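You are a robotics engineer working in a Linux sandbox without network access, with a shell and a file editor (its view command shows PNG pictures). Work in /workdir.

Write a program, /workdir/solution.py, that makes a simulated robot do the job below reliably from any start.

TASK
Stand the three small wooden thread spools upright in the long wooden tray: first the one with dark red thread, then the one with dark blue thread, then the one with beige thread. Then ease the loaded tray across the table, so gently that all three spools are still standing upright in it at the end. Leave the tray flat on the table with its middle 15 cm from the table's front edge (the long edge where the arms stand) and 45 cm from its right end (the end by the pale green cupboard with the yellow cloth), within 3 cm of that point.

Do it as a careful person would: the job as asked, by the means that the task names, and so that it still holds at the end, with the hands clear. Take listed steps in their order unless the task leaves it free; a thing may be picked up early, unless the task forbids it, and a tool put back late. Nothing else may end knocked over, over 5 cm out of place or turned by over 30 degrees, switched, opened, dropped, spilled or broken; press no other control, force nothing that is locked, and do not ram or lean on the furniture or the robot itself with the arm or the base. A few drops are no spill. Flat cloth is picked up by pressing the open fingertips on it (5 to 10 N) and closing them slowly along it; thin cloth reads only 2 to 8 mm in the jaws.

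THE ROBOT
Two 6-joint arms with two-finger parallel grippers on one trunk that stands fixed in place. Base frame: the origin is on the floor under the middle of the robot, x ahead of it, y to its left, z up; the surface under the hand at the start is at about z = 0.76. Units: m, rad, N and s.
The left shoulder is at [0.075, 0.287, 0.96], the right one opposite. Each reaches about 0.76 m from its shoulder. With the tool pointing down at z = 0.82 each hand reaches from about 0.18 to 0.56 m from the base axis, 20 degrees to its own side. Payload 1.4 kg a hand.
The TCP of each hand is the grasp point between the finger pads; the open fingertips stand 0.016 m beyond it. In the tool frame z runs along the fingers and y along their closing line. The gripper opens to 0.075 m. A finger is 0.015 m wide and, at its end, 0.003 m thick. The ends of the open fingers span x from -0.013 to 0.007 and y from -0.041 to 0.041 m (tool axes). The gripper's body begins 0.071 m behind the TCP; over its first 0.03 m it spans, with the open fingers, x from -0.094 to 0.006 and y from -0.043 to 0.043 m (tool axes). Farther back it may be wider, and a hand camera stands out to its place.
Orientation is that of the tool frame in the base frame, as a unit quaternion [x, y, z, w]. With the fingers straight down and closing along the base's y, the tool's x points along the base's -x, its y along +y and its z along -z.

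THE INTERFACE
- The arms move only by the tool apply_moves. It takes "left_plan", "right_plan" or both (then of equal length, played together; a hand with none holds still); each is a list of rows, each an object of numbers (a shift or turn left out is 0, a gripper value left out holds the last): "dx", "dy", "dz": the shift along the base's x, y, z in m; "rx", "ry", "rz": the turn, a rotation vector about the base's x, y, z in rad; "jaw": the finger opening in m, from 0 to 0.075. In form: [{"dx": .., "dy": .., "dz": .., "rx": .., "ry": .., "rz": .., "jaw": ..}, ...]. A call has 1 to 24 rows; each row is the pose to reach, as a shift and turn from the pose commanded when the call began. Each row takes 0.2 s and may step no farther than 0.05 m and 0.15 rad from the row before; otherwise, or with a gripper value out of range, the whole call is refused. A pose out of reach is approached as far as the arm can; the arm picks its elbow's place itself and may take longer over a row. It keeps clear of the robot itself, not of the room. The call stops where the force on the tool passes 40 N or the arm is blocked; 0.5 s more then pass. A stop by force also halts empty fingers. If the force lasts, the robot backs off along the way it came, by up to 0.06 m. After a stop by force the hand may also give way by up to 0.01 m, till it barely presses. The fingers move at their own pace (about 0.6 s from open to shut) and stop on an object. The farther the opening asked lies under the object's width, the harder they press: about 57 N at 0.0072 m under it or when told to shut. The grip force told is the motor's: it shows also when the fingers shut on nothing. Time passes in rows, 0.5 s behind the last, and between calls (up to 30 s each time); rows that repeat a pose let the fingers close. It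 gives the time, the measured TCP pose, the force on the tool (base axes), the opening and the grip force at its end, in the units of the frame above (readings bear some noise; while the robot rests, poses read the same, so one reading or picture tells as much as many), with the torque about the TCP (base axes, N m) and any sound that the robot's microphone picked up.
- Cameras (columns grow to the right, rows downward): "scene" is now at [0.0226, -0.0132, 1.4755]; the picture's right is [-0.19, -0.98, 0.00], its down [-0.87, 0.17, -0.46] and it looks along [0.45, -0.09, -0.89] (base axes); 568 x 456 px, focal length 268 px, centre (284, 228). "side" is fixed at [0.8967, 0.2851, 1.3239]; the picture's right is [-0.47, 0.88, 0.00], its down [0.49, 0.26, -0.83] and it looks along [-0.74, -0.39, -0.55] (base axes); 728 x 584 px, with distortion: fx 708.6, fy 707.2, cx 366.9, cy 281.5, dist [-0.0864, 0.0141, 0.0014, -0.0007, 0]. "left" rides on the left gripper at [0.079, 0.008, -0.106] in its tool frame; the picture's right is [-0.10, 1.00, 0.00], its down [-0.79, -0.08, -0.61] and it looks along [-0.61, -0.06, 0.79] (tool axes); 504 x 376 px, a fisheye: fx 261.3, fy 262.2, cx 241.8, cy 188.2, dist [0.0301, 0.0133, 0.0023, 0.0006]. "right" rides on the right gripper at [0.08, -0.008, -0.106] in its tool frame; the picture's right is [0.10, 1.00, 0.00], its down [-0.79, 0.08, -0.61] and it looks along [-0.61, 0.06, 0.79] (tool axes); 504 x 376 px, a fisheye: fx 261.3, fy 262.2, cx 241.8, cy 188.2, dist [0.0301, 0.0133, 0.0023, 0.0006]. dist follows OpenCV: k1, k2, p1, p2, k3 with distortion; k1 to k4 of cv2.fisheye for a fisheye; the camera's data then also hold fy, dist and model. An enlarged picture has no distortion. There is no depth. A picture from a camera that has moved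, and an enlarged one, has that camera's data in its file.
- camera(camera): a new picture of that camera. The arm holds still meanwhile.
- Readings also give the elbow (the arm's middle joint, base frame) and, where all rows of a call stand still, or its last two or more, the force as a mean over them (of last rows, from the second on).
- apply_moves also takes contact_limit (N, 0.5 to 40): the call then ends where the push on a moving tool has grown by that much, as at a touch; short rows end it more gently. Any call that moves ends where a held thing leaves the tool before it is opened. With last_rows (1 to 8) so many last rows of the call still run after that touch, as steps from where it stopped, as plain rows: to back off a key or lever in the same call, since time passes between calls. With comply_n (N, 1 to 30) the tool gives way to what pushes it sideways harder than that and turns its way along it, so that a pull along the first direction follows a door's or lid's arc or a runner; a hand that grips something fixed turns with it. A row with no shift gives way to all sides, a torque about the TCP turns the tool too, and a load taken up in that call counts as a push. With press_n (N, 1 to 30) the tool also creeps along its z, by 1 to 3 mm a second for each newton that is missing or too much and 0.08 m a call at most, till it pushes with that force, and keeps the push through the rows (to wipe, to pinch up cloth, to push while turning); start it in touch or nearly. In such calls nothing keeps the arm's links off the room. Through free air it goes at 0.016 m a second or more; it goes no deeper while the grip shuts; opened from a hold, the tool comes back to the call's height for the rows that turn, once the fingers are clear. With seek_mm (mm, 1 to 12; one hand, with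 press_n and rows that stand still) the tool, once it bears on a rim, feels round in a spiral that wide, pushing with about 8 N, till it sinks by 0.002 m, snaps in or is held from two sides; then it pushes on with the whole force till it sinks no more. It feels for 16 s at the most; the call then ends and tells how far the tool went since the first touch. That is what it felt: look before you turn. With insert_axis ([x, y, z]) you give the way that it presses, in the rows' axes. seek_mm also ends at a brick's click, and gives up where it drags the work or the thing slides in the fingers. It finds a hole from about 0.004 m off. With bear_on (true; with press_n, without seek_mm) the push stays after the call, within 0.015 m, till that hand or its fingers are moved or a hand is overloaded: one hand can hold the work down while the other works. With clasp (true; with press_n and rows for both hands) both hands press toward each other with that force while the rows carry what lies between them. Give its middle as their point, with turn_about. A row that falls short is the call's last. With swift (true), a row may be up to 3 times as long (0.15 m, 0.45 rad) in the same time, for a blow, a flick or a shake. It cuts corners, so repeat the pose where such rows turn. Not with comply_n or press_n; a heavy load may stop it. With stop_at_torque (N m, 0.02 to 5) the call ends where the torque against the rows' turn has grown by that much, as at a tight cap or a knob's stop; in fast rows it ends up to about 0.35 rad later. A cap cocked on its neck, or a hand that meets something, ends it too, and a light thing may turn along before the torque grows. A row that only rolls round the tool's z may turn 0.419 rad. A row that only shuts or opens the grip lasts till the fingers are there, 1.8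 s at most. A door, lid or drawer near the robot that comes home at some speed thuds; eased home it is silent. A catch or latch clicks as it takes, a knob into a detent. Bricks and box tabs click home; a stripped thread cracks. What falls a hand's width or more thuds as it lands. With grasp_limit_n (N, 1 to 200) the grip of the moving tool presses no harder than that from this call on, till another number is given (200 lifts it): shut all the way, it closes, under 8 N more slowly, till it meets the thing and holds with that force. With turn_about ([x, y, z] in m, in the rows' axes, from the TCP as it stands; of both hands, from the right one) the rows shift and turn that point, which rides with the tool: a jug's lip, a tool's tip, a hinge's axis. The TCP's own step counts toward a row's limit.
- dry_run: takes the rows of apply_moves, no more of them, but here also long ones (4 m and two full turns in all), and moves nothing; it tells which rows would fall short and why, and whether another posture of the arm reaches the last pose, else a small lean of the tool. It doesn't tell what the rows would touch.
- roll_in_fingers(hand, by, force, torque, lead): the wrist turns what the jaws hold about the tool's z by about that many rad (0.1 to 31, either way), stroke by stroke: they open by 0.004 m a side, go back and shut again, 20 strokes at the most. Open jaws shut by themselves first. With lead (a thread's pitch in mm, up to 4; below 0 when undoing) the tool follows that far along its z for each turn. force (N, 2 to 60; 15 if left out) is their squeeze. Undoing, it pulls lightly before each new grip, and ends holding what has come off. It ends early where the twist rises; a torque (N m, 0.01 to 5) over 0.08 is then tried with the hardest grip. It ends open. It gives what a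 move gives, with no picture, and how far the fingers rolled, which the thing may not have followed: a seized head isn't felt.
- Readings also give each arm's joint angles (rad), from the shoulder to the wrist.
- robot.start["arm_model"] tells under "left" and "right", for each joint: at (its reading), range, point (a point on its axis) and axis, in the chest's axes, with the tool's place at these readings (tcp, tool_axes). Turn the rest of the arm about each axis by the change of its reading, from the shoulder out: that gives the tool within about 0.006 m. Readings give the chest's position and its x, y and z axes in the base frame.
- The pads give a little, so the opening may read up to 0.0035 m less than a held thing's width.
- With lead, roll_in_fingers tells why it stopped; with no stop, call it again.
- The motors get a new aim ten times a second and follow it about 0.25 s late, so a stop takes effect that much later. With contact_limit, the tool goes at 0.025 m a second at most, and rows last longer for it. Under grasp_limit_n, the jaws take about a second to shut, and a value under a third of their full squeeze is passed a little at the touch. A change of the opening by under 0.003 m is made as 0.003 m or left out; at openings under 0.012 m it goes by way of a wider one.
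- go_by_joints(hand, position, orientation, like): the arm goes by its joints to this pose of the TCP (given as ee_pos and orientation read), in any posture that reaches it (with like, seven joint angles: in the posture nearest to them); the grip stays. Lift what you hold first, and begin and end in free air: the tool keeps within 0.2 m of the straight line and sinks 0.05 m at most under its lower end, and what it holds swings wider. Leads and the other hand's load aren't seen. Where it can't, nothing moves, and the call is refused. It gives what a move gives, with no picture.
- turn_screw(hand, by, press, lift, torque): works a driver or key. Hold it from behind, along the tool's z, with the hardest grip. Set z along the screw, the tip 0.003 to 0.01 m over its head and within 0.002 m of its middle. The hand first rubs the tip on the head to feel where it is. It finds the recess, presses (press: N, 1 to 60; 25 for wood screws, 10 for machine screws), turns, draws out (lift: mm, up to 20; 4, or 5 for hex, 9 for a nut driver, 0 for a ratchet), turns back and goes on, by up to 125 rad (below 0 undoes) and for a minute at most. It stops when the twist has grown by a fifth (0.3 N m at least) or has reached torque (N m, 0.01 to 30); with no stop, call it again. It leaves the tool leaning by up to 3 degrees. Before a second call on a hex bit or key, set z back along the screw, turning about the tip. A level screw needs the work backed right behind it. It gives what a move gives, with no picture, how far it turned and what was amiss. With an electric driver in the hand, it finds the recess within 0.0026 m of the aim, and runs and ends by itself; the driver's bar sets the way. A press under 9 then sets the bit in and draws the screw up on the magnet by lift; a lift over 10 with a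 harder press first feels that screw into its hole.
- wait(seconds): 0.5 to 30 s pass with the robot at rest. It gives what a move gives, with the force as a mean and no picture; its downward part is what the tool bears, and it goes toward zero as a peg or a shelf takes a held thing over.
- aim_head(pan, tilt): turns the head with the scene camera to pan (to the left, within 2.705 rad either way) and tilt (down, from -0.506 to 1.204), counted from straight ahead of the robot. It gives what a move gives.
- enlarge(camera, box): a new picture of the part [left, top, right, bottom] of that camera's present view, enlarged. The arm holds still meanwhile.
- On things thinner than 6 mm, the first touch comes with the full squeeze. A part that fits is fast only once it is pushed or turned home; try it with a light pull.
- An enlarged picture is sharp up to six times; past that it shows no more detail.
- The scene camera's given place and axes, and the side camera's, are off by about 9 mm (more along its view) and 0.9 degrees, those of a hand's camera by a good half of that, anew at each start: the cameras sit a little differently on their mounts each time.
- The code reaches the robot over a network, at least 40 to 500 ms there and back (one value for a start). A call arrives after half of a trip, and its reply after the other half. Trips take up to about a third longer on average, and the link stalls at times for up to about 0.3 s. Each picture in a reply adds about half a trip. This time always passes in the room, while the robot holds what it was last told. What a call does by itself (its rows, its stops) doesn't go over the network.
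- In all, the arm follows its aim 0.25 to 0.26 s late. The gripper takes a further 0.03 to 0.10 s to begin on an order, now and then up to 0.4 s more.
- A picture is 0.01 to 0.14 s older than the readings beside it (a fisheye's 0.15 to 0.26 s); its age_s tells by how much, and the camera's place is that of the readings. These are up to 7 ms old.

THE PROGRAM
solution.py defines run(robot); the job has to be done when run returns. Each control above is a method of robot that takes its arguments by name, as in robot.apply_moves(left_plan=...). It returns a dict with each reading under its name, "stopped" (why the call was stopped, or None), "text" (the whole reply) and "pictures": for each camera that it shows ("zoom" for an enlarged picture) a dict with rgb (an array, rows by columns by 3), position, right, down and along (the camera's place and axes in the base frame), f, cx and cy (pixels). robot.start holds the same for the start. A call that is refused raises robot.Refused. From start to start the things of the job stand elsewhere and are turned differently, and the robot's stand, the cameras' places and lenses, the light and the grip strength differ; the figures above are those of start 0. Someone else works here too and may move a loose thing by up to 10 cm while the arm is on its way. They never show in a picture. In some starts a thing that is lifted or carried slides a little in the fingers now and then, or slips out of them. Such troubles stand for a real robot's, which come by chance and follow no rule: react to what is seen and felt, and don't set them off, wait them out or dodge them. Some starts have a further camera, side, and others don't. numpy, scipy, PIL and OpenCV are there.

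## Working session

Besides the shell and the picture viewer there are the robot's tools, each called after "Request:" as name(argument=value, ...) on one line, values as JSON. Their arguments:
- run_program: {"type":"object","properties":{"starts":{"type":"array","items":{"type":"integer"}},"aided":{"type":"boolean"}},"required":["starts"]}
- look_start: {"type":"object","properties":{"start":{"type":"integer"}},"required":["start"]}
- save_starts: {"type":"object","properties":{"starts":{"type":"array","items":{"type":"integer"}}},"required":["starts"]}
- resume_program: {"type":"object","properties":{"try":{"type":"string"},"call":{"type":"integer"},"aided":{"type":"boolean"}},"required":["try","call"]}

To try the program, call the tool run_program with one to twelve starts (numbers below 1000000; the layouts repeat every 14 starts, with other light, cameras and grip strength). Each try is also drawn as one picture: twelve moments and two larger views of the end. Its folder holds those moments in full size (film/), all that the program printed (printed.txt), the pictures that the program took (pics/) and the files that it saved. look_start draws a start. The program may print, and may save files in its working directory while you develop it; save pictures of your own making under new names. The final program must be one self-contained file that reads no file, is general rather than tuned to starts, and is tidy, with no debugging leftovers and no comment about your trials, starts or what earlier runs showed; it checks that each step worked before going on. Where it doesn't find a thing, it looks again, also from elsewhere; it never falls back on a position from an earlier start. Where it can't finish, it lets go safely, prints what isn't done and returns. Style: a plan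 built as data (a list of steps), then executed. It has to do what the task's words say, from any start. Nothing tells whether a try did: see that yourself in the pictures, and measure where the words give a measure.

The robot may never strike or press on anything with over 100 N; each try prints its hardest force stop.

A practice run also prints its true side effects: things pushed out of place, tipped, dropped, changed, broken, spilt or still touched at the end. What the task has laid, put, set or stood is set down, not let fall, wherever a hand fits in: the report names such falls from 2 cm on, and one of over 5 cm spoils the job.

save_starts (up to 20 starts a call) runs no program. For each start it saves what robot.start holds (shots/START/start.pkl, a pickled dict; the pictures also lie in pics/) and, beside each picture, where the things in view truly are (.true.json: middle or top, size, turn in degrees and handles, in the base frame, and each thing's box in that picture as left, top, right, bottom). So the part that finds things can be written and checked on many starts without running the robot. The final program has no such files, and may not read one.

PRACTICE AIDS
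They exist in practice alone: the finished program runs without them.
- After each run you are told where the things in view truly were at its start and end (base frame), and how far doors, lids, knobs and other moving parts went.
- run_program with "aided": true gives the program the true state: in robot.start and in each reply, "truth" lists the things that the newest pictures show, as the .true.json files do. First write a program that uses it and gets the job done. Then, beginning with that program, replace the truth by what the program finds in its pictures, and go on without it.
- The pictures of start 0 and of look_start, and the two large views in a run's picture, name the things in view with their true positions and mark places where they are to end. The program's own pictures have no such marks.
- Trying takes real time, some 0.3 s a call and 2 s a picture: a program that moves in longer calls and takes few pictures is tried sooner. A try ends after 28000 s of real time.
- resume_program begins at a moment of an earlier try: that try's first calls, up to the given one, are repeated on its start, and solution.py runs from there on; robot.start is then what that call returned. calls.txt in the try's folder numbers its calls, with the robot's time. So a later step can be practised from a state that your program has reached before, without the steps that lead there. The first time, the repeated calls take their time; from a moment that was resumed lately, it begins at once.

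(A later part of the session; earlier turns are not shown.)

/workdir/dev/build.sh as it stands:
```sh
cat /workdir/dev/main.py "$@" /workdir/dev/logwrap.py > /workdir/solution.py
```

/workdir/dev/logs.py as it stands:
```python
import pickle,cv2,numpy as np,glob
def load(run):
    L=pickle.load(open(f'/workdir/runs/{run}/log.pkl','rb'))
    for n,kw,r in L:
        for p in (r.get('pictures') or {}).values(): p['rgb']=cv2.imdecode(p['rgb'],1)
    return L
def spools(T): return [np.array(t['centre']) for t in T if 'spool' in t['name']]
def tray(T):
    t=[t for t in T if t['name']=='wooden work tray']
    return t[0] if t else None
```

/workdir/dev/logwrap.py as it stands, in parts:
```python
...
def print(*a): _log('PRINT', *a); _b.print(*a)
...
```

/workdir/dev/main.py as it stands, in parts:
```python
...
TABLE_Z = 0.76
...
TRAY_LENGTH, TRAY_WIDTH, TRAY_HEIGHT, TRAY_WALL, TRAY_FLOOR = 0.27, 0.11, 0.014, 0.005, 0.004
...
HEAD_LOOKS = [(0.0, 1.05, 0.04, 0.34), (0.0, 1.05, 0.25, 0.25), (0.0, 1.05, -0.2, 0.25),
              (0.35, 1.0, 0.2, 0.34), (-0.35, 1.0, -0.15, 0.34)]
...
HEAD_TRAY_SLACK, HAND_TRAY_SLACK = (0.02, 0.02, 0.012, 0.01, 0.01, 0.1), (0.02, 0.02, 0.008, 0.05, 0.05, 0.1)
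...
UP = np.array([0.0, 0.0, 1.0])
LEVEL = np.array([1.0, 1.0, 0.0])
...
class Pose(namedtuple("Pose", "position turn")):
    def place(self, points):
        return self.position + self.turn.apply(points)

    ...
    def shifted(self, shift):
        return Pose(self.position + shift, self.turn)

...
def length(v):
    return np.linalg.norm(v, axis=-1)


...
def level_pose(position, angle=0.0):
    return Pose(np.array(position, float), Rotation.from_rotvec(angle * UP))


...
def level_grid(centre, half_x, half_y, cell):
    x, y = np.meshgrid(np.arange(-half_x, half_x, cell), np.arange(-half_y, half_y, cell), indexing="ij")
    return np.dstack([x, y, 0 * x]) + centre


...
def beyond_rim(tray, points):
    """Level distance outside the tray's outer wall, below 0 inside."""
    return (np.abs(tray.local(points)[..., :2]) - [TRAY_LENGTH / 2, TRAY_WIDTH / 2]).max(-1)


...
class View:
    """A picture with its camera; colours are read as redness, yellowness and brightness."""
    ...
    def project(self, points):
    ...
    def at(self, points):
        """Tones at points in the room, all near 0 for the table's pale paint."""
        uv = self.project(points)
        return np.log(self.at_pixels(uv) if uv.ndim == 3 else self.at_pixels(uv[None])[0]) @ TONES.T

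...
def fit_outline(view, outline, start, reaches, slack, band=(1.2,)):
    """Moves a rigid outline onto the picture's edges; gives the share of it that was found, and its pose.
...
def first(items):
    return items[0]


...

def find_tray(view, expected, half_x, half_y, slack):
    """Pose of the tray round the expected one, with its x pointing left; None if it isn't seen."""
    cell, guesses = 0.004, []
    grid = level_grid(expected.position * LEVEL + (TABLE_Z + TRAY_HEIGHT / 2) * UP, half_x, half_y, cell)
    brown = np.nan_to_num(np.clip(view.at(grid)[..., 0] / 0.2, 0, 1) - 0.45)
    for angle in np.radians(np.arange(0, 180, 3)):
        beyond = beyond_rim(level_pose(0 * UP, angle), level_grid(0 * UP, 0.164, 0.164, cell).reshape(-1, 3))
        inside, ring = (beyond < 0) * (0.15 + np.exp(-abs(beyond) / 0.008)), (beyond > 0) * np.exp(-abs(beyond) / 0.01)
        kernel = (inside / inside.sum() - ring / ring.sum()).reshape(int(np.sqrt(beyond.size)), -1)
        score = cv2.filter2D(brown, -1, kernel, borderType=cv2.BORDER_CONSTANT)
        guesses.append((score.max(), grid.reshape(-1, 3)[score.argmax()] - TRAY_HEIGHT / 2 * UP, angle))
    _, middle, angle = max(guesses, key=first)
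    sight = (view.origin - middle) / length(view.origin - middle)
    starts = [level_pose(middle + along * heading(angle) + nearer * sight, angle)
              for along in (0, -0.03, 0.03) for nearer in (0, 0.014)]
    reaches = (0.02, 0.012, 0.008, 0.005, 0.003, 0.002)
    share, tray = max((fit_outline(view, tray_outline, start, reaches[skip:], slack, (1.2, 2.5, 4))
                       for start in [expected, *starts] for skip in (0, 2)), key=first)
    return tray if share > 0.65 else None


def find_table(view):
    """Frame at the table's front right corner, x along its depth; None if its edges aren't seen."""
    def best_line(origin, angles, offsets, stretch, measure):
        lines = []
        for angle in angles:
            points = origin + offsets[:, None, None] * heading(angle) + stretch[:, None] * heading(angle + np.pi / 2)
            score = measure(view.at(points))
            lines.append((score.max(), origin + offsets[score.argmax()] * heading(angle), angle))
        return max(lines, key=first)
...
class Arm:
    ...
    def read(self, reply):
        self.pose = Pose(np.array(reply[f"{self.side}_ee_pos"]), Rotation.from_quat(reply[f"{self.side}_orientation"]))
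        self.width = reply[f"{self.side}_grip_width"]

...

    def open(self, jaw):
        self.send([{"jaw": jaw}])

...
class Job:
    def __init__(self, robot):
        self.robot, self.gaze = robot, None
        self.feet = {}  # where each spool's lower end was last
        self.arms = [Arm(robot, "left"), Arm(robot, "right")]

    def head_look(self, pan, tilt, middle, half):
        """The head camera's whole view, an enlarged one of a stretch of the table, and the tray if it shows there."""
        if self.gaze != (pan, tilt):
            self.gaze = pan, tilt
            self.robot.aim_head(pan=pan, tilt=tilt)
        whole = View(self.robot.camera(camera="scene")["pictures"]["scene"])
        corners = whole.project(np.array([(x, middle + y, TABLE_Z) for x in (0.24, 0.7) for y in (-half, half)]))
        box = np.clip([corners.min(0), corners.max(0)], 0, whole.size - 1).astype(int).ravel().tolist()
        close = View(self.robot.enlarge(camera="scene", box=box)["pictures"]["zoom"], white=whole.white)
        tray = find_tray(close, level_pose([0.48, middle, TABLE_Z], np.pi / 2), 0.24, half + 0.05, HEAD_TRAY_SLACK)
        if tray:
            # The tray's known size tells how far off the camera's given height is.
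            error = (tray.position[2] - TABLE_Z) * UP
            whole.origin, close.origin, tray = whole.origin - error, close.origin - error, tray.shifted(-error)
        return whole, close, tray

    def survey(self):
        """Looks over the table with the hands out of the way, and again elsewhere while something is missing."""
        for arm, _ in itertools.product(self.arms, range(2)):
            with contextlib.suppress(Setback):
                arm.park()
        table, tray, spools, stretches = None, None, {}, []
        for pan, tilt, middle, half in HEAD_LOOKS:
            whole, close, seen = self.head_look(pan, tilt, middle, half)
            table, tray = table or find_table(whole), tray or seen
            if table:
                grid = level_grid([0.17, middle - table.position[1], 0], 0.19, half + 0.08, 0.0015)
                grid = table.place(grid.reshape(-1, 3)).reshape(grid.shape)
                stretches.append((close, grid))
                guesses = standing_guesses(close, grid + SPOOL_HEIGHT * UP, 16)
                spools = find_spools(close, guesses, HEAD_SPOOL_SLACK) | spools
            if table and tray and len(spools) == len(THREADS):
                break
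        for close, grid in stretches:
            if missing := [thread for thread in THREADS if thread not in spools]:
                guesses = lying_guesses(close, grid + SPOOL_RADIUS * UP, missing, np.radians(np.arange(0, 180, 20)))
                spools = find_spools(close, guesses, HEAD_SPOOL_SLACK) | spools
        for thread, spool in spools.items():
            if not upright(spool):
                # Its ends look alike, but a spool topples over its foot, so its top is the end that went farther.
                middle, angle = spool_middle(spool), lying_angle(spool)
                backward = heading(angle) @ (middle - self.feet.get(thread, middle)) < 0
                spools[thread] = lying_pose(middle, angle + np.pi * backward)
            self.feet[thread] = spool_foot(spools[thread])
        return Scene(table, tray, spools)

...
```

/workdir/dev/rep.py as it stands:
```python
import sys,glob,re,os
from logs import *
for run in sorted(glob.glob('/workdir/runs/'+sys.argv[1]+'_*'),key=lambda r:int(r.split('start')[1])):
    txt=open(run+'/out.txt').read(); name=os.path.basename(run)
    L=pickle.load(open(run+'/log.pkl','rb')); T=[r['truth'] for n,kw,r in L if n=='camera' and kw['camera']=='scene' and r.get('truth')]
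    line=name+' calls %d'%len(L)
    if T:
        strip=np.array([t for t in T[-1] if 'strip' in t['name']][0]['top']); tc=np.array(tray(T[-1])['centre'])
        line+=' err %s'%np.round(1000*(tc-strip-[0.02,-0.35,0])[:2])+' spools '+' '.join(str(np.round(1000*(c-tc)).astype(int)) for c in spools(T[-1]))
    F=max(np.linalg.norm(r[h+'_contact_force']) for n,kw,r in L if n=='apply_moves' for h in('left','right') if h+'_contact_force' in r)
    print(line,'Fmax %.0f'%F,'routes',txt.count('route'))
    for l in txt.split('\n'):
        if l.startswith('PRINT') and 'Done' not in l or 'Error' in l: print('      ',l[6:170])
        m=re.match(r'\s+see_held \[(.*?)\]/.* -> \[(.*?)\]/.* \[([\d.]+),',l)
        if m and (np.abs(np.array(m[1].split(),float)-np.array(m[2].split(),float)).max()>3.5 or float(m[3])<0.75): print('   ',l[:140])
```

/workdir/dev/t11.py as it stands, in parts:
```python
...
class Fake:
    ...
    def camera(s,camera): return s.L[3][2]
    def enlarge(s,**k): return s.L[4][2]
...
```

```bash
cd /workdir/dev; python rep.py 017; echo; grep -n "" ../runs/017_start59/out.txt | sed -n '150,260p' | cut -c1-190
```

```text
017_start51 calls 145 err [ 3. -2.] spools [ 9 79 17] [ 2 -1 17] [  0 -80  17] Fmax 11 routes 0
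017_start52 calls 152 err [2. 4.] spools [13 80 17] [ 1  1 17] [ 10 -82  17] Fmax 16 routes 0
       Stand(thread='dark red', slot=0.075): the spool is not where it was; looking again
017_start53 calls 145 err [-1. -2.] spools [ 2 74 17] [ 4  2 17] [ 12 -69  17] Fmax 15 routes 0
017_start54 calls 147 err [3. 7.] spools [ 9 76 17] [ 3  0 17] [  1 -72  17] Fmax 14 routes 0
017_start55 calls 143 err [ 1. -2.] spools [ 1 74 17] [ 3  0 17] [  4 -75  17] Fmax 11 routes 0
017_start56 calls 145 err [6. 3.] spools [ 3 77 17] [ 3 -2 17] [  1 -78  17] Fmax 10 routes 1
017_start57 calls 145 err [-1.  4.] spools [ 5 73 17] [ 2 -5 17] [  4 -75  17] Fmax 12 routes 0
017_start58 calls 142 err [ 7. -5.] spools [ 3 77 17] [ 2 -5 17] [ -1 -71  17] Fmax 10 routes 0
017_start59 calls 179 err [ 13. -15.] spools [ 5 75 17] [ 6  9 17] [  6 -72  17] Fmax 12 routes 0
017_start60 calls 142 err [-1.  8.] spools [ 3 71 17] [ 3 -1 17] [  4 -75  17] Fmax 13 routes 0
017_start61 calls 148 err [ 3. -3.] spools [14 80 17] [ 5 -2 17] [ -1 -75  17] Fmax 11 routes 0
017_start62 calls 135 err [ 5. -3.] spools [ 4 74 17] [ 4  1 17] [  4 -76  17] Fmax 7 routes 0

150:109 168.6 r d[ 5.2  2.3 23.1] at[559.9 -39.6 820.4] err[1.5 0.4 0.2] F[ 5.9  3.  -2.3] w55.8 
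151:110 169.8 r d[-1.5 -0.4  9.6] at[559.4 -39.3 831. ] err[1.  0.7 1. ] F[ 7.3  3.2 -1.9] w55.8 
152:111 171.2 r d[ 0.  0. 69.] at[561.1 -39.5 904.3] err[ 1.7 -0.2  4.3] F[-0.5  0.4 -2.6] w55.8 
153:112 176.9 r d[-391.1 -480.5   75.7] at[ 172.7 -522.5  986.4] err[ 2.7 -2.5  6.4] F[ 4.  -3.8  2.3] w55.8 
154:113 178.1 r d[0 0 0] at[ 172.2 -521.8  986.4] err[-0.5  0.7  0. ] F[ 1.6 -1.5  1.6] w74.6 
155:114 scene truth [552 102 784] [555  37 784] [556 -45 784] [549  27 767]
156:115 enlarge {'camera': 'scene', 'box': [171, 176, 373, 278]}
157:    find_tray [561   4 770]/[ 0  0 91] [0.97, 0.97]
158:    find_table [ 344 -584  760]/[0 0 1]
159:    find_spools {'dark red': '[566  81 800]/[0 0 0]', 'dark blue': '[570  15 800]/[0 0 0]', 'beige': '[572 -67 801]/[0 0 0]'} [1.0, 0.99, 0.99, 0.86, 0.86]
160:116 184.8 r d[ 355.3  393.3 -118.7] at[ 524.8 -127.7  871. ] err[-2.7  0.8  3.3] F[-10.4  -5.3  -0.6] w74.6 
161:117 right truth [552 102 784] [555  37 784] [556 -45 784] [549  27 767]
162:    calibrate [0.94] 0.98 [ 4.3  2.1 -0. ]
163:    find_spools {'beige': '[556 -38 810]/[-2  4  0]'} [0.99, 0.98, 0.96, 0.61, 0.54]
164:    find_tray [545  33 767]/[ 0 -1 93] [0.93, 0.92]
165:118 187.0 r d[ -3.9  13.4 -18.8] at[ 524.6 -114.1  858.3] err[3.7 0.2 6.1] F[-0.1 -1.   2.4] w74.6 
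166:119 188.2 r d[ -7.7  13.3 -24.8] at[ 517.  -100.1  831.6] err[ 0.1  0.7 -1.9] F[-0.2 -0.8  2.4] w74.6 
167:120 right truth [552 102 784] [555  37 784] [556 -45 784] [549  27 767]
168:    calibrate [0.97] 0.98 [ 4.3  2.1 -0. ]
169:    find_spools {} [0.62, 0.59, 0.52, 0.45, 0.44]
170:    find_tray [544  35 767]/[ 0 -2 93] [0.91, 0.91]
171:121 192.3 r d[0 0 0] at[ 516.1 -100.3  830.5] err[-0.9 -0.2 -1.1] F[-1.4 -1.2  1.3] w35.6 
172:122 193.9 r d[ -0.3   0.8 -21.6] at[517.2 -99.3 810.4] err[1.4 0.2 1.5] F[ 0.1 -0.5  1.6] w35.6 
173:123 195.5 r d[ -1.7   0.6 -23. ] at[516.5 -99.1 787.1] err[ 1.  -0.4 -0.3] F[3.2 0.9 1.6] w35.6 
174:124 197.5 r d[0 0 0] at[516.1 -99.  786.6] err[-0.4  0.1 -0.5] F[-0.1 -0.5  1.6] w4.3 
175:125 199.9 r d[-18.6 -34.    0. ] at[ 503.4 -123.9  787.2] err[5.9 9.1 0.6] F[5.1 3.8 1.3] w4.3 
176:126 202.7 r d[-24.5 -43.1  -0.6] at[ 483.5 -165.8  786.3] err[ 4.6  1.2 -0.3] F[5.1 3.8 0.4] w4.3 
177:127 205.3 r d[-23.2 -35.2   0.3] at[ 461.3 -202.1  786.1] err[ 1.  -1.1 -0.5] F[4.5 1.9 0.8] w4.3 
178:128 207.8 r d[-19.7 -32.9   0.5] at[ 440.1 -237.2  785.6] err[-1.5 -2.2 -1. ] F[6.3 3.5 0.8] w4.3 
179:129 scene truth [477 -29 784] [478 -95 784] [ 478 -177  784] [ 472 -105  767]
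180:130 enlarge {'camera': 'scene', 'box': [171, 176, 373, 278]}
181:    find_tray None [0.32, 0.31]
182:131 210.1 r d[0 0 0] at[ 435.2 -238.6  784. ] err[-4.9 -1.4 -1.6] F[2.4 1.5 0.2] w36.3 
183:132 211.4 r d[ 0.   0.  11.5] at[ 426.5 -241.6  787.2] err[-8.7 -3.  -8.3] F[ 4.5  2.  -2.3] w36.3 
184:133 213.0 r d[ 8.7  3.  19.8] at[ 431.6 -239.5  805.4] err[-3.6 -0.9 -1.6] F[-3.8 -0.9 -1.3] w36.3 
185:134 214.5 r d[ 3.6  0.9 13.1] at[ 436.  -240.2  817.2] err[ 0.8 -1.6 -1.3] F[ 3.1  1.2 -4. ] w36.3 
186:135 215.9 r d[-0.8  1.6 12.8] at[ 435.2 -238.9  830.2] err[ 0.  -0.3  0.2] F[ 0.1 -0.6 -2.6] w36.3 
187:136 217.3 r d[ 0.   0.  69.8] at[ 436.6 -239.   900.4] err[ 1.4 -0.1  0.4] F[-2.2  0.5 -2.6] w36.3 
188:137 220.9 r d[-266.6 -281.    79.6] at[ 173.7 -521.6  986.7] err[ 3.7 -1.6  6.7] F[ 0.5 -0.4  0.2] w36.3 
189:138 222.1 r d[0 0 0] at[ 173.3 -521.7  986.7] err[-0.4 -0.1  0. ] F[ 2.6 -1.8  1.1] w74.9 
190:139 scene truth [476 -30 784] [478 -95 784] [ 478 -177  784] [ 471 -105  767]
191:140 enlarge {'camera': 'scene', 'box': [171, 176, 373, 278]}
192:    find_tray None [0.32, 0.31]
193:    find_table [ 349 -594  760]/[0 0 1]
194:    find_spools {'dark red': '[498 -52 800]/[0 0 0]', 'dark blue': '[ 501 -120  801]/[0 0 0]', 'beige': '[ 502 -205  801]/[0 0 0]'} [1.0, 1.0, 0.99, 0.95, 0.94]
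195:141 scene truth [476 -30 784] [478 -95 784] [ 478 -177  784] [ 471 -105  767]
196:142 enlarge {'camera': 'scene', 'box': [135, 176, 283, 278]}
197:    find_tray None [0.55, 0.55]
198:    find_spools {} [0.71, 0.67, 0.65, 0.64, 0.6]
199:143 scene truth [476 -30 784] [478 -95 784] [ 478 -177  784] [ 471 -105  767]
200:144 enlarge {'camera': 'scene', 'box': [269, 176, 417, 278]}
201:    find_tray [ 482 -127  773]/[ 0  0 91] [0.98, 0.98]
202:    find_spools {'dark red': '[489 -52 799]/[0 0 0]', 'dark blue': '[ 492 -118  800]/[0 0 0]', 'beige': '[ 493 -201  799]/[0 0 0]'} [1.0, 1.0, 1.0, 0.96, 0.96]
203:145 232.6 l d[ 273.5 -515.3 -122.7] at[444.5   4.2 871.5] err[-1.5 -0.6  4.4] F[-7.6  7.1 -1.2] w74.9 
204:146 left truth [476 -30 784] [478 -95 784] [ 478 -177  784] [ 471 -105  767]
205:    calibrate [0.98] 0.98 [-0.1 -0.1 -0.3]
206:    find_spools {'dark blue': '[ 485 -103  807]/[1 3 0]', 'dark red': '[482 -36 804]/[0 2 0]'} [1.0, 0.99, 0.98, 0.98, 0.97]
207:    find_tray [ 475 -112  766]/[-1  3 92] [0.89, 0.89]
208:147 234.6 l d[ -4.    7.8 -20.7] at[440.2  10.  849.3] err[-0.3 -2.  -1.5] F[ 2.2 -1.7  1.4] w74.9 
209:148 235.8 l d[ -3.7   9.8 -19.3] at[434.8  21.1 824. ] err[-1.7  1.3 -6. ] F[ 6.6 -6.1 -1.4] w74.9 
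210:149 236.9 l d[ 1.7 -1.3  6. ] at[436.6  20.1 827. ] err[ 0.1  0.3 -3. ] F[ 0.2 -0.3 -1.1] w74.9 
211:150 237.9 l d[-0.1 -0.3  3. ] at[436.7  19.5 829.6] err[ 0.2 -0.3 -0.4] F[ 1.3 -2.5 -1.2] w74.9 
212:151 left truth [476 -30 784] [478 -95 784] [ 478 -177  784] [ 471 -105  767]
213:    calibrate [0.78] 0.98 [-0.1 -0.1 -0.3]
214:    find_spools {} [0.46, 0.42, 0.4, 0.39, 0.37]
215:    find_tray [ 476 -109  768]/[-1  3 92] [0.89, 0.89]
216:152 242.0 l d[0 0 0] at[437.1  20.2 831. ] err[0.4 0.7 1.4] F[-1.3  1.1 -0.8] w36.0 
217:153 243.6 l d[ -0.1   0.8 -22.1] at[440.3  17.7 822.2] err[ 3.3 -3.3 13.3] F[-3.3  3.2  2. ] w36.0 
218:154 245.6 l d[ -3.5   4.2 -35.5] at[436.8  22.4 786.2] err[-0.   0.5 -0.5] F[-0.3 -1.1  3. ] w36.0 
219:155 248.5 l d[0 0 0] at[435.6  23.5 783.8] err[-1.2  1.1 -2.4] F[-3.7  2.1  1. ] w4.3 
220:156 250.2 l d[  9.1 -14.1   0. ] at[445.6  11.8 783.9] err[0.9 2.4 0.1] F[-3.5  4.2  1.1] w4.3 
221:157 scene truth [488 -40 784] [ 489 -106  784] [ 489 -187  784] [ 483 -115  767]
222:158 enlarge {'camera': 'scene', 'box': [171, 176, 373, 278]}
223:    find_tray None [0.37, 0.36]
224:159 252.6 l d[0 0 0] at[446.2  11.1 784.5] err[ 0.6 -0.7  0.6] F[-2.3  2.7  1.4] w36.3 
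225:160 253.8 l d[ 0.   0.  11.4] at[442.1  12.9 786.1] err[-4.1  1.8 -9.8] F[-1.3  1.6 -2. ] w36.3 
226:161 255.5 l d[ 4.1 -1.8 21.2] at[446.   11.2 802.6] err[-0.2  0.1 -4.7] F[-0.4 -0.3 -2.2] w36.3 
227:162 256.9 l d[ 0.2 -0.1 16. ] at[446.   11.4 818.4] err[-0.2  0.3 -0.2] F[-0.3  0.9 -2.8] w36.3 
228:163 258.1 l d[ 0.2 -0.3 11.6] at[446.7  10.5 830.2] err[ 0.5 -0.6  0.2] F[ 0.6  0.7 -2.7] w36.3 
229:164 259.5 l d[ 0.   0.  69.8] at[447.   10.3 899.9] err[ 0.3 -0.2 -0.1] F[-0.9  2.1 -2.7] w36.3 
230:165 264.9 l d[-277.   509.7   80.1] at[173.  520.2 990.3] err[ 3.   0.2 10.3] F[1.8 2.1 2.1] w36.3 
231:166 266.3 l d[0 0 0] at[172.4 519.7 989.9] err[-0.6 -0.5 -0.4] F[0.3 1.5 1. ] w74.9 
232:167 scene truth [488 -40 784] [ 489 -106  784] [ 489 -187  784] [ 483 -115  767]
233:168 enlarge {'camera': 'scene', 'box': [171, 176, 373, 278]}
234:    find_tray None [0.3, 0.3]
235:    find_table [ 349 -594  760]/[0 0 1]
236:    find_spools {'dark red': '[510 -63 801]/[0 0 0]', 'dark blue': '[ 513 -131  800]/[0 0 0]', 'beige': '[ 514 -215  801]/[0 0 0]'} [1.0, 1.0, 1.0, 0.91, 0.88]
237:169 scene truth [488 -40 784] [ 489 -106  784] [ 489 -187  784] [ 483 -115  767]
238:170 enlarge {'camera': 'scene', 'box': [135, 176, 283, 278]}
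239:    find_tray None [0.55, 0.55]
240:    find_spools {} [0.66, 0.66, 0.65, 0.65, 0.65]
241:171 scene truth [488 -40 784] [ 489 -106  784] [ 489 -187  784] [ 483 -115  767]
242:172 enlarge {'camera': 'scene', 'box': [269, 176, 417, 278]}
243:    find_tray None [0.59, 0.44]
244:    find_spools {'beige': '[ 514 -215  800]/[0 0 0]', 'dark red': '[510 -63 800]/[0 0 0]', 'dark blue': '[ 513 -131  800]/[0 0 0]'} [0.97, 0.97, 0.96, 0.96, 0.96]
245:173 aim_head {'pan': 0.35, 'tilt': 1.0}
246:174 scene truth [488 -40 784] [ 489 -106  784] [ 489 -187  784] [ 483 -115  767]
247:175 enlarge {'camera': 'scene', 'box': [174, 167, 375, 312]}
248:    find_tray None [0.3, 0.3]
249:    find_spools {'dark red': '[520 -60 801]/[0 0 0]', 'dark blue': '[ 523 -128  800]/[0 0 0]'} [0.89, 0.89, 0.87, 0.86, 0.85]
250:176 aim_head {'pan': -0.35, 'tilt': 1.0}
251:177 scene truth [488 -40 784] [ 489 -106  784] [ 489 -187  784] [ 483 -115  767]
252:178 enlarge {'camera': 'scene', 'box': [180, 169, 381, 318]}
253:    find_tray [ 485 -141  769]/[ 0  0 90] [1.0, 1.0]
254:    find_spools {'dark red': '[492 -64 800]/[0 0 0]', 'dark blue': '[ 494 -131  800]/[0 0 0]', 'beige': '[ 496 -214  800]/[0 0 0]'} [0.99, 0.99, 0.94, 0.91, 0.9]
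255:PRINT Done: the spools stand in the tray, and the tray is in its place.
```

View /workdir/runs/017_start59/film.png

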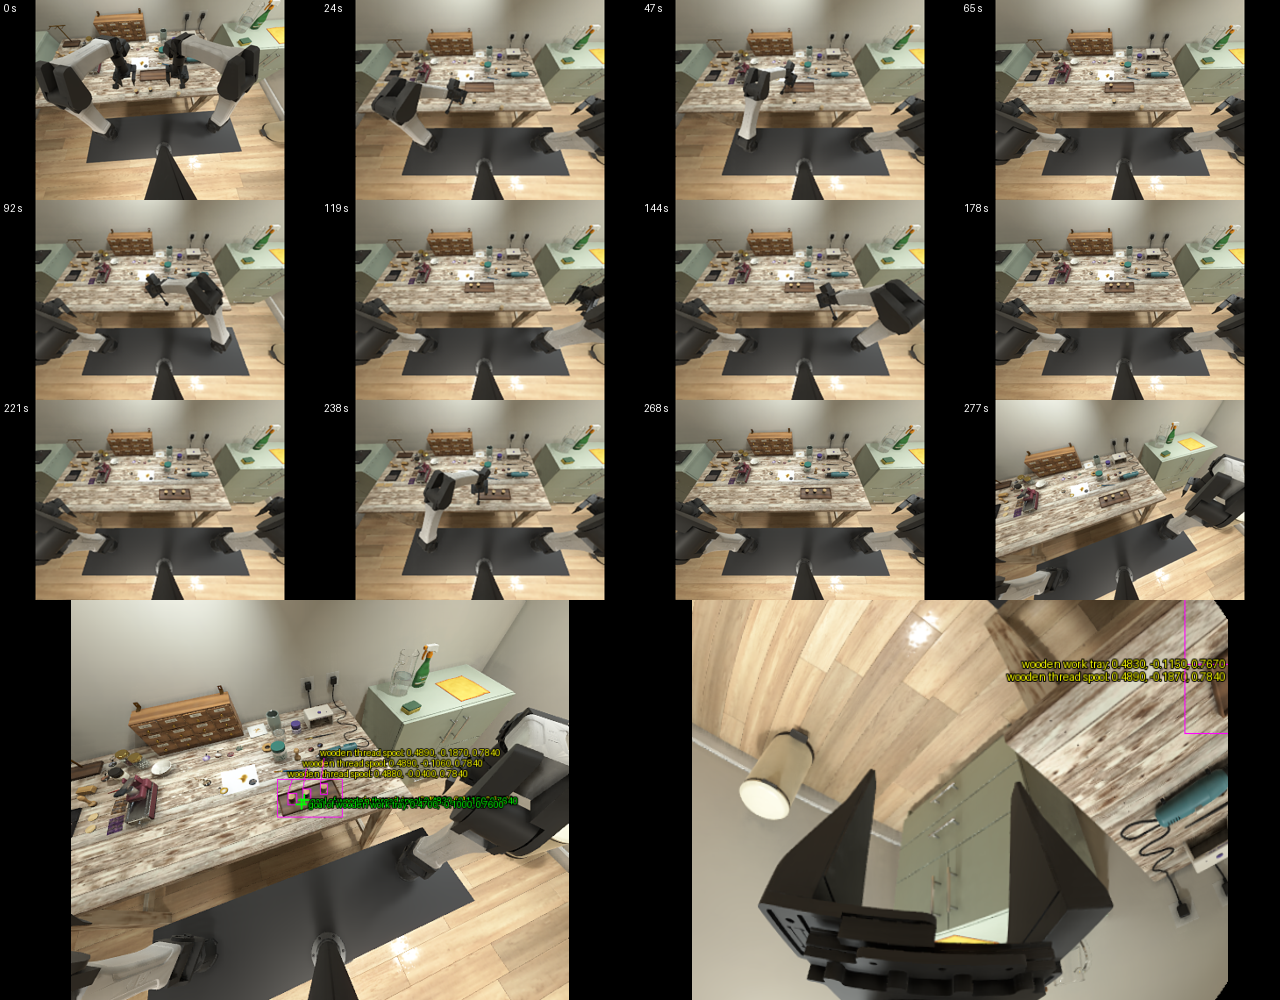

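```bash
cd /workdir/dev; cat logs.py; cat > t27.py <<'E'
import sys; sys.path.insert(0,'.')
from logs import *
import main
from main import *
L=load('017_start59')
whole=View(L[139][2]['pictures']['scene']); pic=L[140][2]['pictures']['zoom']
close=View(pic,white=whole.white)
print(whole.white, pic['rgb'].shape)
f=main.fit_outline
def g(view,outline,start,*a):
    r=f(view,outline,start,*a); print(start.position.round(3),np.degrees(start.turn.as_rotvec()).round(),'->',round(r[0],2),r[1].position.round(3)); return r
main.fit_outline=g
print(find_tray(close, level_pose([0.48, 0.04, TABLE_Z], np.pi / 2), 0.24, 0.39, HEAD_TRAY_SLACK))
grid = level_grid(np.array([0.48,0.04,TABLE_Z + TRAY_HEIGHT / 2]), 0.24, 0.39, 0.002)
t=close.at(grid)
b=np.nan_to_num(np.clip(t[...,0]/0.2,0,1))[::-1,::-1]
im=cv2.resize((b*255).astype('u1'),None,fx=2,fy=2)
rgb=pic['rgb']; rgb=cv2.resize(rgb,(im.shape[1],int(rgb.shape[0]*im.shape[1]/rgb.shape[1])))
cv2.imwrite('/tmp/t27.png',np.vstack([rgb[...,::-1],np.dstack([im]*3)]))
E
python t27.py
```

```text
import pickle,cv2,numpy as np,glob
def load(run):
    L=pickle.load(open(f'/workdir/runs/{run}/log.pkl','rb'))
    for n,kw,r in L:
        for p in (r.get('pictures') or {}).values(): p['rgb']=cv2.imdecode(p['rgb'],1)
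    return L
def spools(T): return [np.array(t['centre']) for t in T if 'spool' in t['name']]
def tray(T):
    t=[t for t in T if t['name']=='wooden work tray']
    return t[0] if t else None
[226.83331 200.85599 170.43382] (456, 568, 3)
[0.48 0.04 0.76] [ 0.  0. 90.] -> 0.32 [0.488 0.046 0.763]
[0.48 0.04 0.76] [ 0.  0. 90.] -> 0.31 [0.486 0.044 0.762]
[ 0.28  -0.006  0.76 ] [ 0.  0. 90.] -> 0.3 [ 0.276 -0.006  0.759]
[ 0.28  -0.006  0.76 ] [ 0.  0. 90.] -> 0.29 [ 0.276 -0.006  0.759]
[ 0.275 -0.006  0.773] [ 0.  0. 90.] -> 0.3 [ 0.271 -0.013  0.773]
[ 0.275 -0.006  0.773] [ 0.  0. 90.] -> 0.29 [ 0.271 -0.006  0.773]
[ 0.28  -0.036  0.76 ] [ 0.  0. 90.] -> 0.3 [ 0.277 -0.036  0.76 ]
[ 0.28  -0.036  0.76 ] [ 0.  0. 90.] -> 0.3 [ 0.277 -0.036  0.759]
[ 0.275 -0.036  0.773] [ 0.  0. 90.] -> 0.3 [ 0.271 -0.036  0.773]
[ 0.275 -0.036  0.773] [ 0.  0. 90.] -> 0.3 [ 0.271 -0.036  0.773]
[0.28  0.024 0.76 ] [ 0.  0. 90.] -> 0.3 [0.276 0.018 0.76 ]
[0.28  0.024 0.76 ] [ 0.  0. 90.] -> 0.3 [0.276 0.024 0.759]
[0.275 0.024 0.773] [ 0.  0. 90.] -> 0.3 [0.27  0.02  0.773]
[0.275 0.024 0.773] [ 0.  0. 90.] -> 0.3 [0.27  0.02  0.773]
None
```

View /tmp/t27.png

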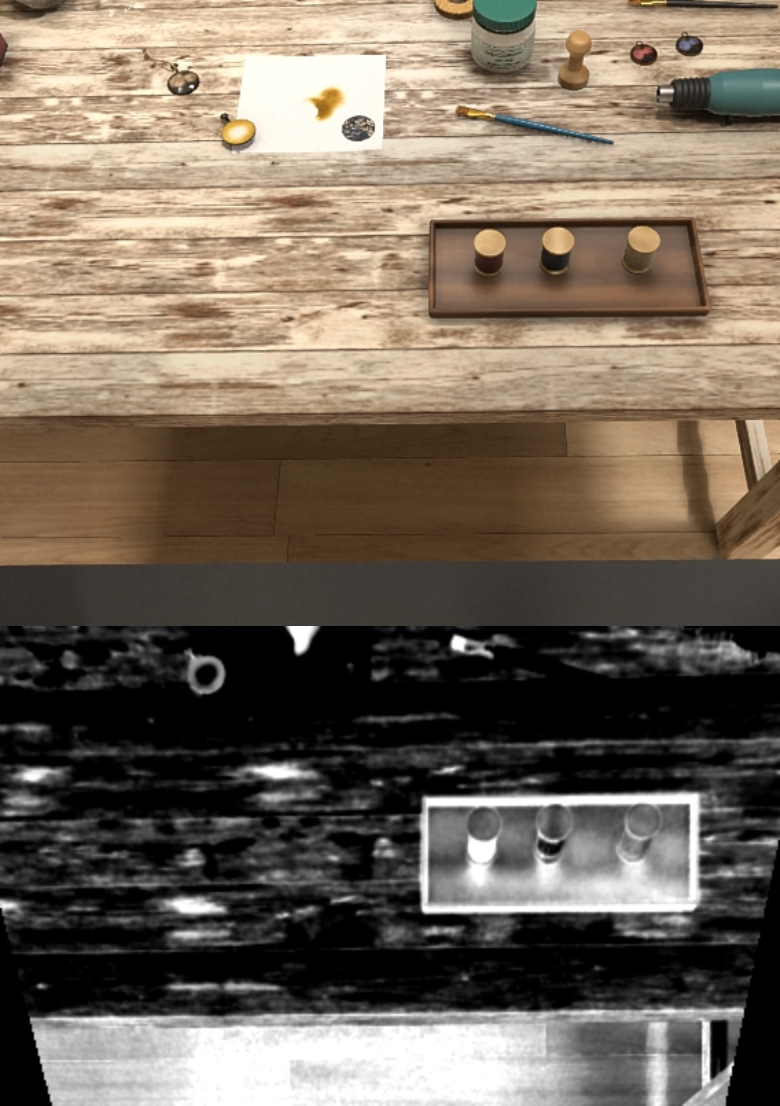

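```bash
cd /workdir/dev; python - <<'E'
s=open('main.py').read()
a=s.index('def find_tray(view'); b=s.index('def find_table(view')
new='''def tray_guesses(view, grid, count):
    """Poses on a grid at half the tray's height where a brown patch has the tray's shape, the best first."""
    cell, angles, scores = length(grid[1, 0] - grid[0, 0]), np.radians(np.arange(0, 180, 3)), []
    brown = np.nan_to_num(np.clip(view.at(grid)[..., 0] / 0.2, 0, 1) - 0.45)
    window = level_grid(0 * UP, 0.164, 0.164, cell)
    for angle in angles:
        beyond = beyond_rim(level_pose(0 * UP, angle), window.reshape(-1, 3)).reshape(window.shape[:2])
        inside, ring = (beyond < 0) * (0.15 + np.exp(-abs(beyond) / 0.008)), (beyond > 0) * np.exp(-abs(beyond) / 0.01)
        kernel = inside / inside.sum() - ring / ring.sum()
        scores.append(cv2.filter2D(brown, -1, kernel, borderType=cv2.BORDER_CONSTANT).ravel())
    points, score, angle = grid.reshape(-1, 3), np.max(scores, axis=0), angles[np.argmax(scores, axis=0)]
    for _ in range(count):
        guess = level_pose(points[score.argmax()] - TRAY_HEIGHT / 2 * UP, angle[score.argmax()])
        score[beyond_rim(guess, points) < 0] = -np.inf
        yield guess


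def find_tray(view, expected, half_x, half_y, slack):
    """Pose of the tray round the expected one, with its x pointing left; None if it isn't seen."""
    grid = level_grid(expected.position * LEVEL + (TABLE_Z + TRAY_HEIGHT / 2) * UP, half_x, half_y, 0.004)
    reaches = (0.02, 0.012, 0.008, 0.005, 0.003, 0.002)
    for guess in tray_guesses(view, grid, 4):
        sight = (view.origin - guess.position) / length(view.origin - guess.position)
        starts = [guess.shifted(guess.turn.apply([along, 0, 0]) + nearer * sight)
                  for along in (0, -0.03, 0.03) for nearer in (0, 0.014)]
        share, tray = max((fit_outline(view, tray_outline, start, reaches[skip:], slack, (1.2, 2.5, 4))
                           for start in [expected, *starts] for skip in (0, 2)), key=first)
        if share > 0.65:
            return tray
    return None


'''
s=s[:a]+new+s[b:]
old=s[s.index('        whole = View(self.robot.camera(camera="scene")'):s.index('    def survey(self)')]
new='''        whole = View(self.robot.camera(camera="scene")["pictures"]["scene"], self.head_shift)
        corners = whole.project(np.array([(x, middle + y, TABLE_Z) for x in (0.24, 0.7) for y in (-half, half)]))
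        box = np.clip([corners.min(0), corners.max(0)], 0, whole.size - 1).astype(int).ravel().tolist()
        close = View(self.robot.enlarge(camera="scene", box=box)["pictures"]["zoom"], self.head_shift, whole.white)
        tray = find_tray(close, level_pose([0.48, middle, TABLE_Z], np.pi / 2), 0.24, half + 0.05, HEAD_TRAY_SLACK)
        if tray:
            # The tray's known size tells how far off the camera's given height is.
            shift = (TABLE_Z - tray.position[2]) * UP
            whole.origin, close.origin, tray = whole.origin + shift, close.origin + shift, tray.shifted(shift)
            self.head_shift += shift
        return whole, close, tray

'''
s=s.replace(old,new)
s=s.replace('''        self.robot, self.gaze = robot, None
''','''        self.robot, self.gaze, self.head_shift = robot, None, np.zeros(3)
''')
open('main.py','w').write(s)
E
cat > t28.py <<'E'
# head-camera tray/table statistics over logged runs, replaying Job.head_look
import sys,os; sys.path.insert(0,'.')
os.environ['OMP_NUM_THREADS']='1'; os.environ['OPENBLAS_NUM_THREADS']='1'
from logs import *
import main
from main import *
from multiprocessing import Pool
def work(run):
    cv2.setNumThreads(1)
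    L=load(run); out=[]; shift=np.zeros(3); n_fit=[0]
    f=main.fit_outline
    def g(*a): n_fit[0]+=1; return f(*a)
    main.fit_outline=g
    for i,(n,kw,r) in enumerate(L):
        if n!='enlarge': continue
        w=L[i-1][2]; T=w.get('truth')
        if not T or not tray(T): continue
        whole=View(w['pictures']['scene'],shift); close=View(r['pictures']['zoom'],shift,whole.white)
        best=None
        for pan,tilt,middle,half in HEAD_LOOKS:
            corners = whole.project(np.array([(x, middle + y, TABLE_Z) for x in (0.24, 0.7) for y in (-half, half)]))
            box = np.clip([corners.min(0), corners.max(0)], 0, whole.size - 1).ravel()
            d=abs(box-kw['box']).max()
            if best is None or d<best[0]: best=(d,middle,half)
        _,middle,half=best
        n_fit[0]=0
        t=find_tray(close, level_pose([0.48, middle, TABLE_Z], np.pi / 2), 0.24, half + 0.05, HEAD_TRAY_SLACK)
        k=n_fit[0]//14
        if t:
            d=(TABLE_Z-t.position[2])*UP; whole.origin=whole.origin+d; t=t.shifted(d); shift=shift+d
        tb=find_table(whole); strip=[x for x in T if 'strip' in x['name']]
        e=None
        if t and tb and strip:
            true=(np.array(strip[0]['top'])+[0.02,-0.35,0]-tray(T)['centre'])[:2]
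            e=1000*((tb.place([0.15,0.45,0])-t.position)[:2]-true)
        out.append(dict(run=run,i=i,middle=middle,k=k,t=None if not t else 1000*(t.position-tray(T)['centre'])[:2],e=e,shift=1000*shift[2],tb=tb is not None))
    main.fit_outline=f
    return out
if __name__=='__main__':
    runs=[os.path.basename(r) for pat in sys.argv[1:] for r in sorted(glob.glob('/workdir/runs/'+pat+'_*'))]
    with Pool(2) as P: R=sum(P.map(work,runs),[])
    np.set_printoptions(precision=0,suppress=True)
    for run in runs:
        A=[r for r in R if r['run']==run]
        print(run,' '.join(('%s'%r['e'].round().astype(int) if r['e'] is not None else 'noT' if r['t'] is None else 'noTb')+('' if r['k']==1 else '(k%d)'%r['k'])+('' if r['middle']==0.04 else '@%.2f'%r['middle']) for r in A),'z',np.array([min(r['shift'] for r in A),max(r['shift'] for r in A)]))
E
time python t28.py 012 013 017
```

```text
012_start29 [ 4 -2] [ 2 -4] [ 3 -4] [ 2 -4] [  3 250] noTb(k2) [ 5 -3] z [11. 14.]
012_start30 [ 3 -8] [ 3 -8] [ 4 -6] [ 3 -6] [ 4 -8] [  2 -30] [ 3 -6] z [-4. -0.]
012_start31 [2 0] [2 0] [2 0] [2 0] [  3 -52] [ 4 -4] z [ 8. 10.]
012_start32 [ 5 -2] [ 3 -5] [ 4 -2] [ 3 -3] [ 4 -3] [ 4 -3] z [ 8. 10.]
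012_start33 [0 1] [0 1] [0 1] [-1  1] [  1 -29] [  2 -39] [2 0] z [-5. -0.]
012_start34 [3 2] [3 2] [2 3] [3 2] noTb [3 2] z [-1.  3.]
012_start35 [-1  1] [ 0 -1] [0 2] [0 0] [ 0 -1] [0 1] [ 0 -1] [ 0 -1] [0 2] z [-7. -5.]
012_start36 [ 4 -2] [ 6 -2] [ 5 -2] [ 6 -1] [   6 -128] [5 0] z [-9. -2.]
012_start37 [ 6 -1] [ 6 -1] [6 1] [7 1] [  1 256] [  1 252] [2 0] z [-3.  6.]
012_start38 [1 0] [1 2] [2 2] [2 2] [1 2] [1 2] [2 2] [2 2] [2 0] [1 0] z [-12. -11.]
012_start39 [ 1 -6] [ 1 -6] [ 1 -6] [ 1 -6] [  1 -33] [  2 254] [ 3 -5] z [-9. -3.]
012_start40 [3 2] [3 1] [3 1] [3 1] noTb noTb [ 3 -1] z [18. 22.]
013_start35 [0 1] [0 1] [ 0 -1] [-1 -1] [1 8] [2 2] [ 2 -2] z [-6. -1.]
013_start38 [2 2] [2 2] [1 2] [1 2] [1 2] [ 2 46] [ 1 39] [2 2] z [-13.  -7.]
013_start41 [-1 -4] [-2 -4] [-1  0] [-1 -2] [ 2 37] [ 2 26] [ 1 -3] z [3. 7.]
013_start42 [3 0] [4 0] [4 0] [ 4 -2] [  2 -31] [3 0] z [-3.  3.]
013_start43 [ 4 -5] [ 4 -7] [ 4 -5] [ 5 -6] [ 3 -8] [ 4 -4] z [-4.  1.]
013_start44 [3 1] [ 3 -1] [ 3 -1] [4 1] [ 3 30] [ 3 -1] z [ 9. 11.]
013_start45 [ 3 -2] [ 3 -4] [ 2 -4] [ 2 -4] [ 2 -4] [  2 -55](k3) [  1 -60](k3) [ 2 -2](k3) z [17. 24.]
013_start46 [4 0] [ 4 -2] [4 0] [4 0] [ 3 69] [ 4 65] [3 0] z [3. 6.]
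013_start47 [5 0] [5 0] [ 4 -2] [ 5 -2] [   3 -116] [3 0] z [6. 8.]
013_start48 [2 0] [2 2] [1 2] [2 2] [  0 267] noTb [  2 270] [2 2] z [-19. -13.]
013_start49 [ 4 -1] [ 4 -1] [ 3 -1] [ 3 -1] [  2 -19] [  3 -25] [ 2 -1] z [-11.  -8.]
013_start50 [1 3] [0 1] [1 3] [0 1] [   1 -124] [   2 -130] [ 3 -2] z [-6. -1.]
017_start51 [ 6 -3] [ 6 -5] [ 5 -3] [ 5 -3] [4 7] [2 2] [ 4 -6] z [ 6. 10.]
017_start52 [ 4 -6] [ 3 -8] [ 3 -8] [ 4 -8] [ 4 -6] [ 1 54] [ 3 -6] z [20. 29.]
017_start53 [ 1 -3] [ 1 -3] [ 1 -1] [ 1 -3] [  3 -35] [  1 -46] [ 2 -2] z [1. 2.]
017_start54 [5 2] [5 1] [4 3] [4 2] [   4 -298] [4 1] z [ 6. 11.]
017_start55 [ 4 -5] [ 4 -5] [ 4 -5] [ 3 -5] [2 2] [ 3 -5] z [ 8. 15.]
017_start56 [5 1] [5 1] [4 1] [4 1] [  3 -15] [4 1] z [-8. -1.]
017_start57 [3 2] [2 1] [3 1] [3 1] [  1 271] [ 2 -1] z [-1.  4.]
017_start58 [ 5 -4] [ 4 -2] [ 5 -2] [ 5 -4] [ 4 14] [ 4 -2] z [-4. -3.]
017_start59 [  5 -11] [ 5 -9] [ 5 -9] [ 5 -9] noTb [ 4 -7] noT(k4)@0.25 [ 3 -8]@-0.20 [ 3 -8](k2) [ 5 -6] noT(k4)@0.25 [ 5 -5]@-0.20 noT(k4)@0.20 [ 5 -8]@-0.15 z [-16.  -8.]
017_start60 [2 3] [2 3] [2 1] [2 1] [ 5 54] [ 3 47] [2 0] z [-11.  -7.]
017_start61 [ 7 -6] [ 6 -4] [ 6 -6] [ 6 -4] noTb [ 3 -5] z [10. 12.]
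017_start62 [6 0] [ 6 -2] [ 6 -2] [ 6 -2] [4 3] [ 5 -2] z [26. 36.]
real	1m25.082s
user	2m27.028s
sys	0m1.872s
```

```bash
cd /workdir; awk 'length > 120 {print FILENAME": "FNR": "length}' dev/main.py; cp dev/main.py solution.py; cp dev/main.py dev/main_v4.py; python - <<'E'
import ast,re
src=open('/workdir/solution.py').read(); t=ast.parse(src)
names=[n.name for n in ast.walk(t) if isinstance(n,(ast.FunctionDef,ast.ClassDef))]+[x.id for n in t.body if isinstance(n,ast.Assign) for x in ast.walk(n.targets[0]) if isinstance(x,ast.Name)]
print('used once:',[n for n in names if len(re.findall(r'\b'+n+r'\b',src))<2])
print([w for w in ('truth','open(','pickle','start 0','trial') if w in src.replace('.open(','').replace('def open(','')])
E
```

```text
used once: ['run']
[]
```

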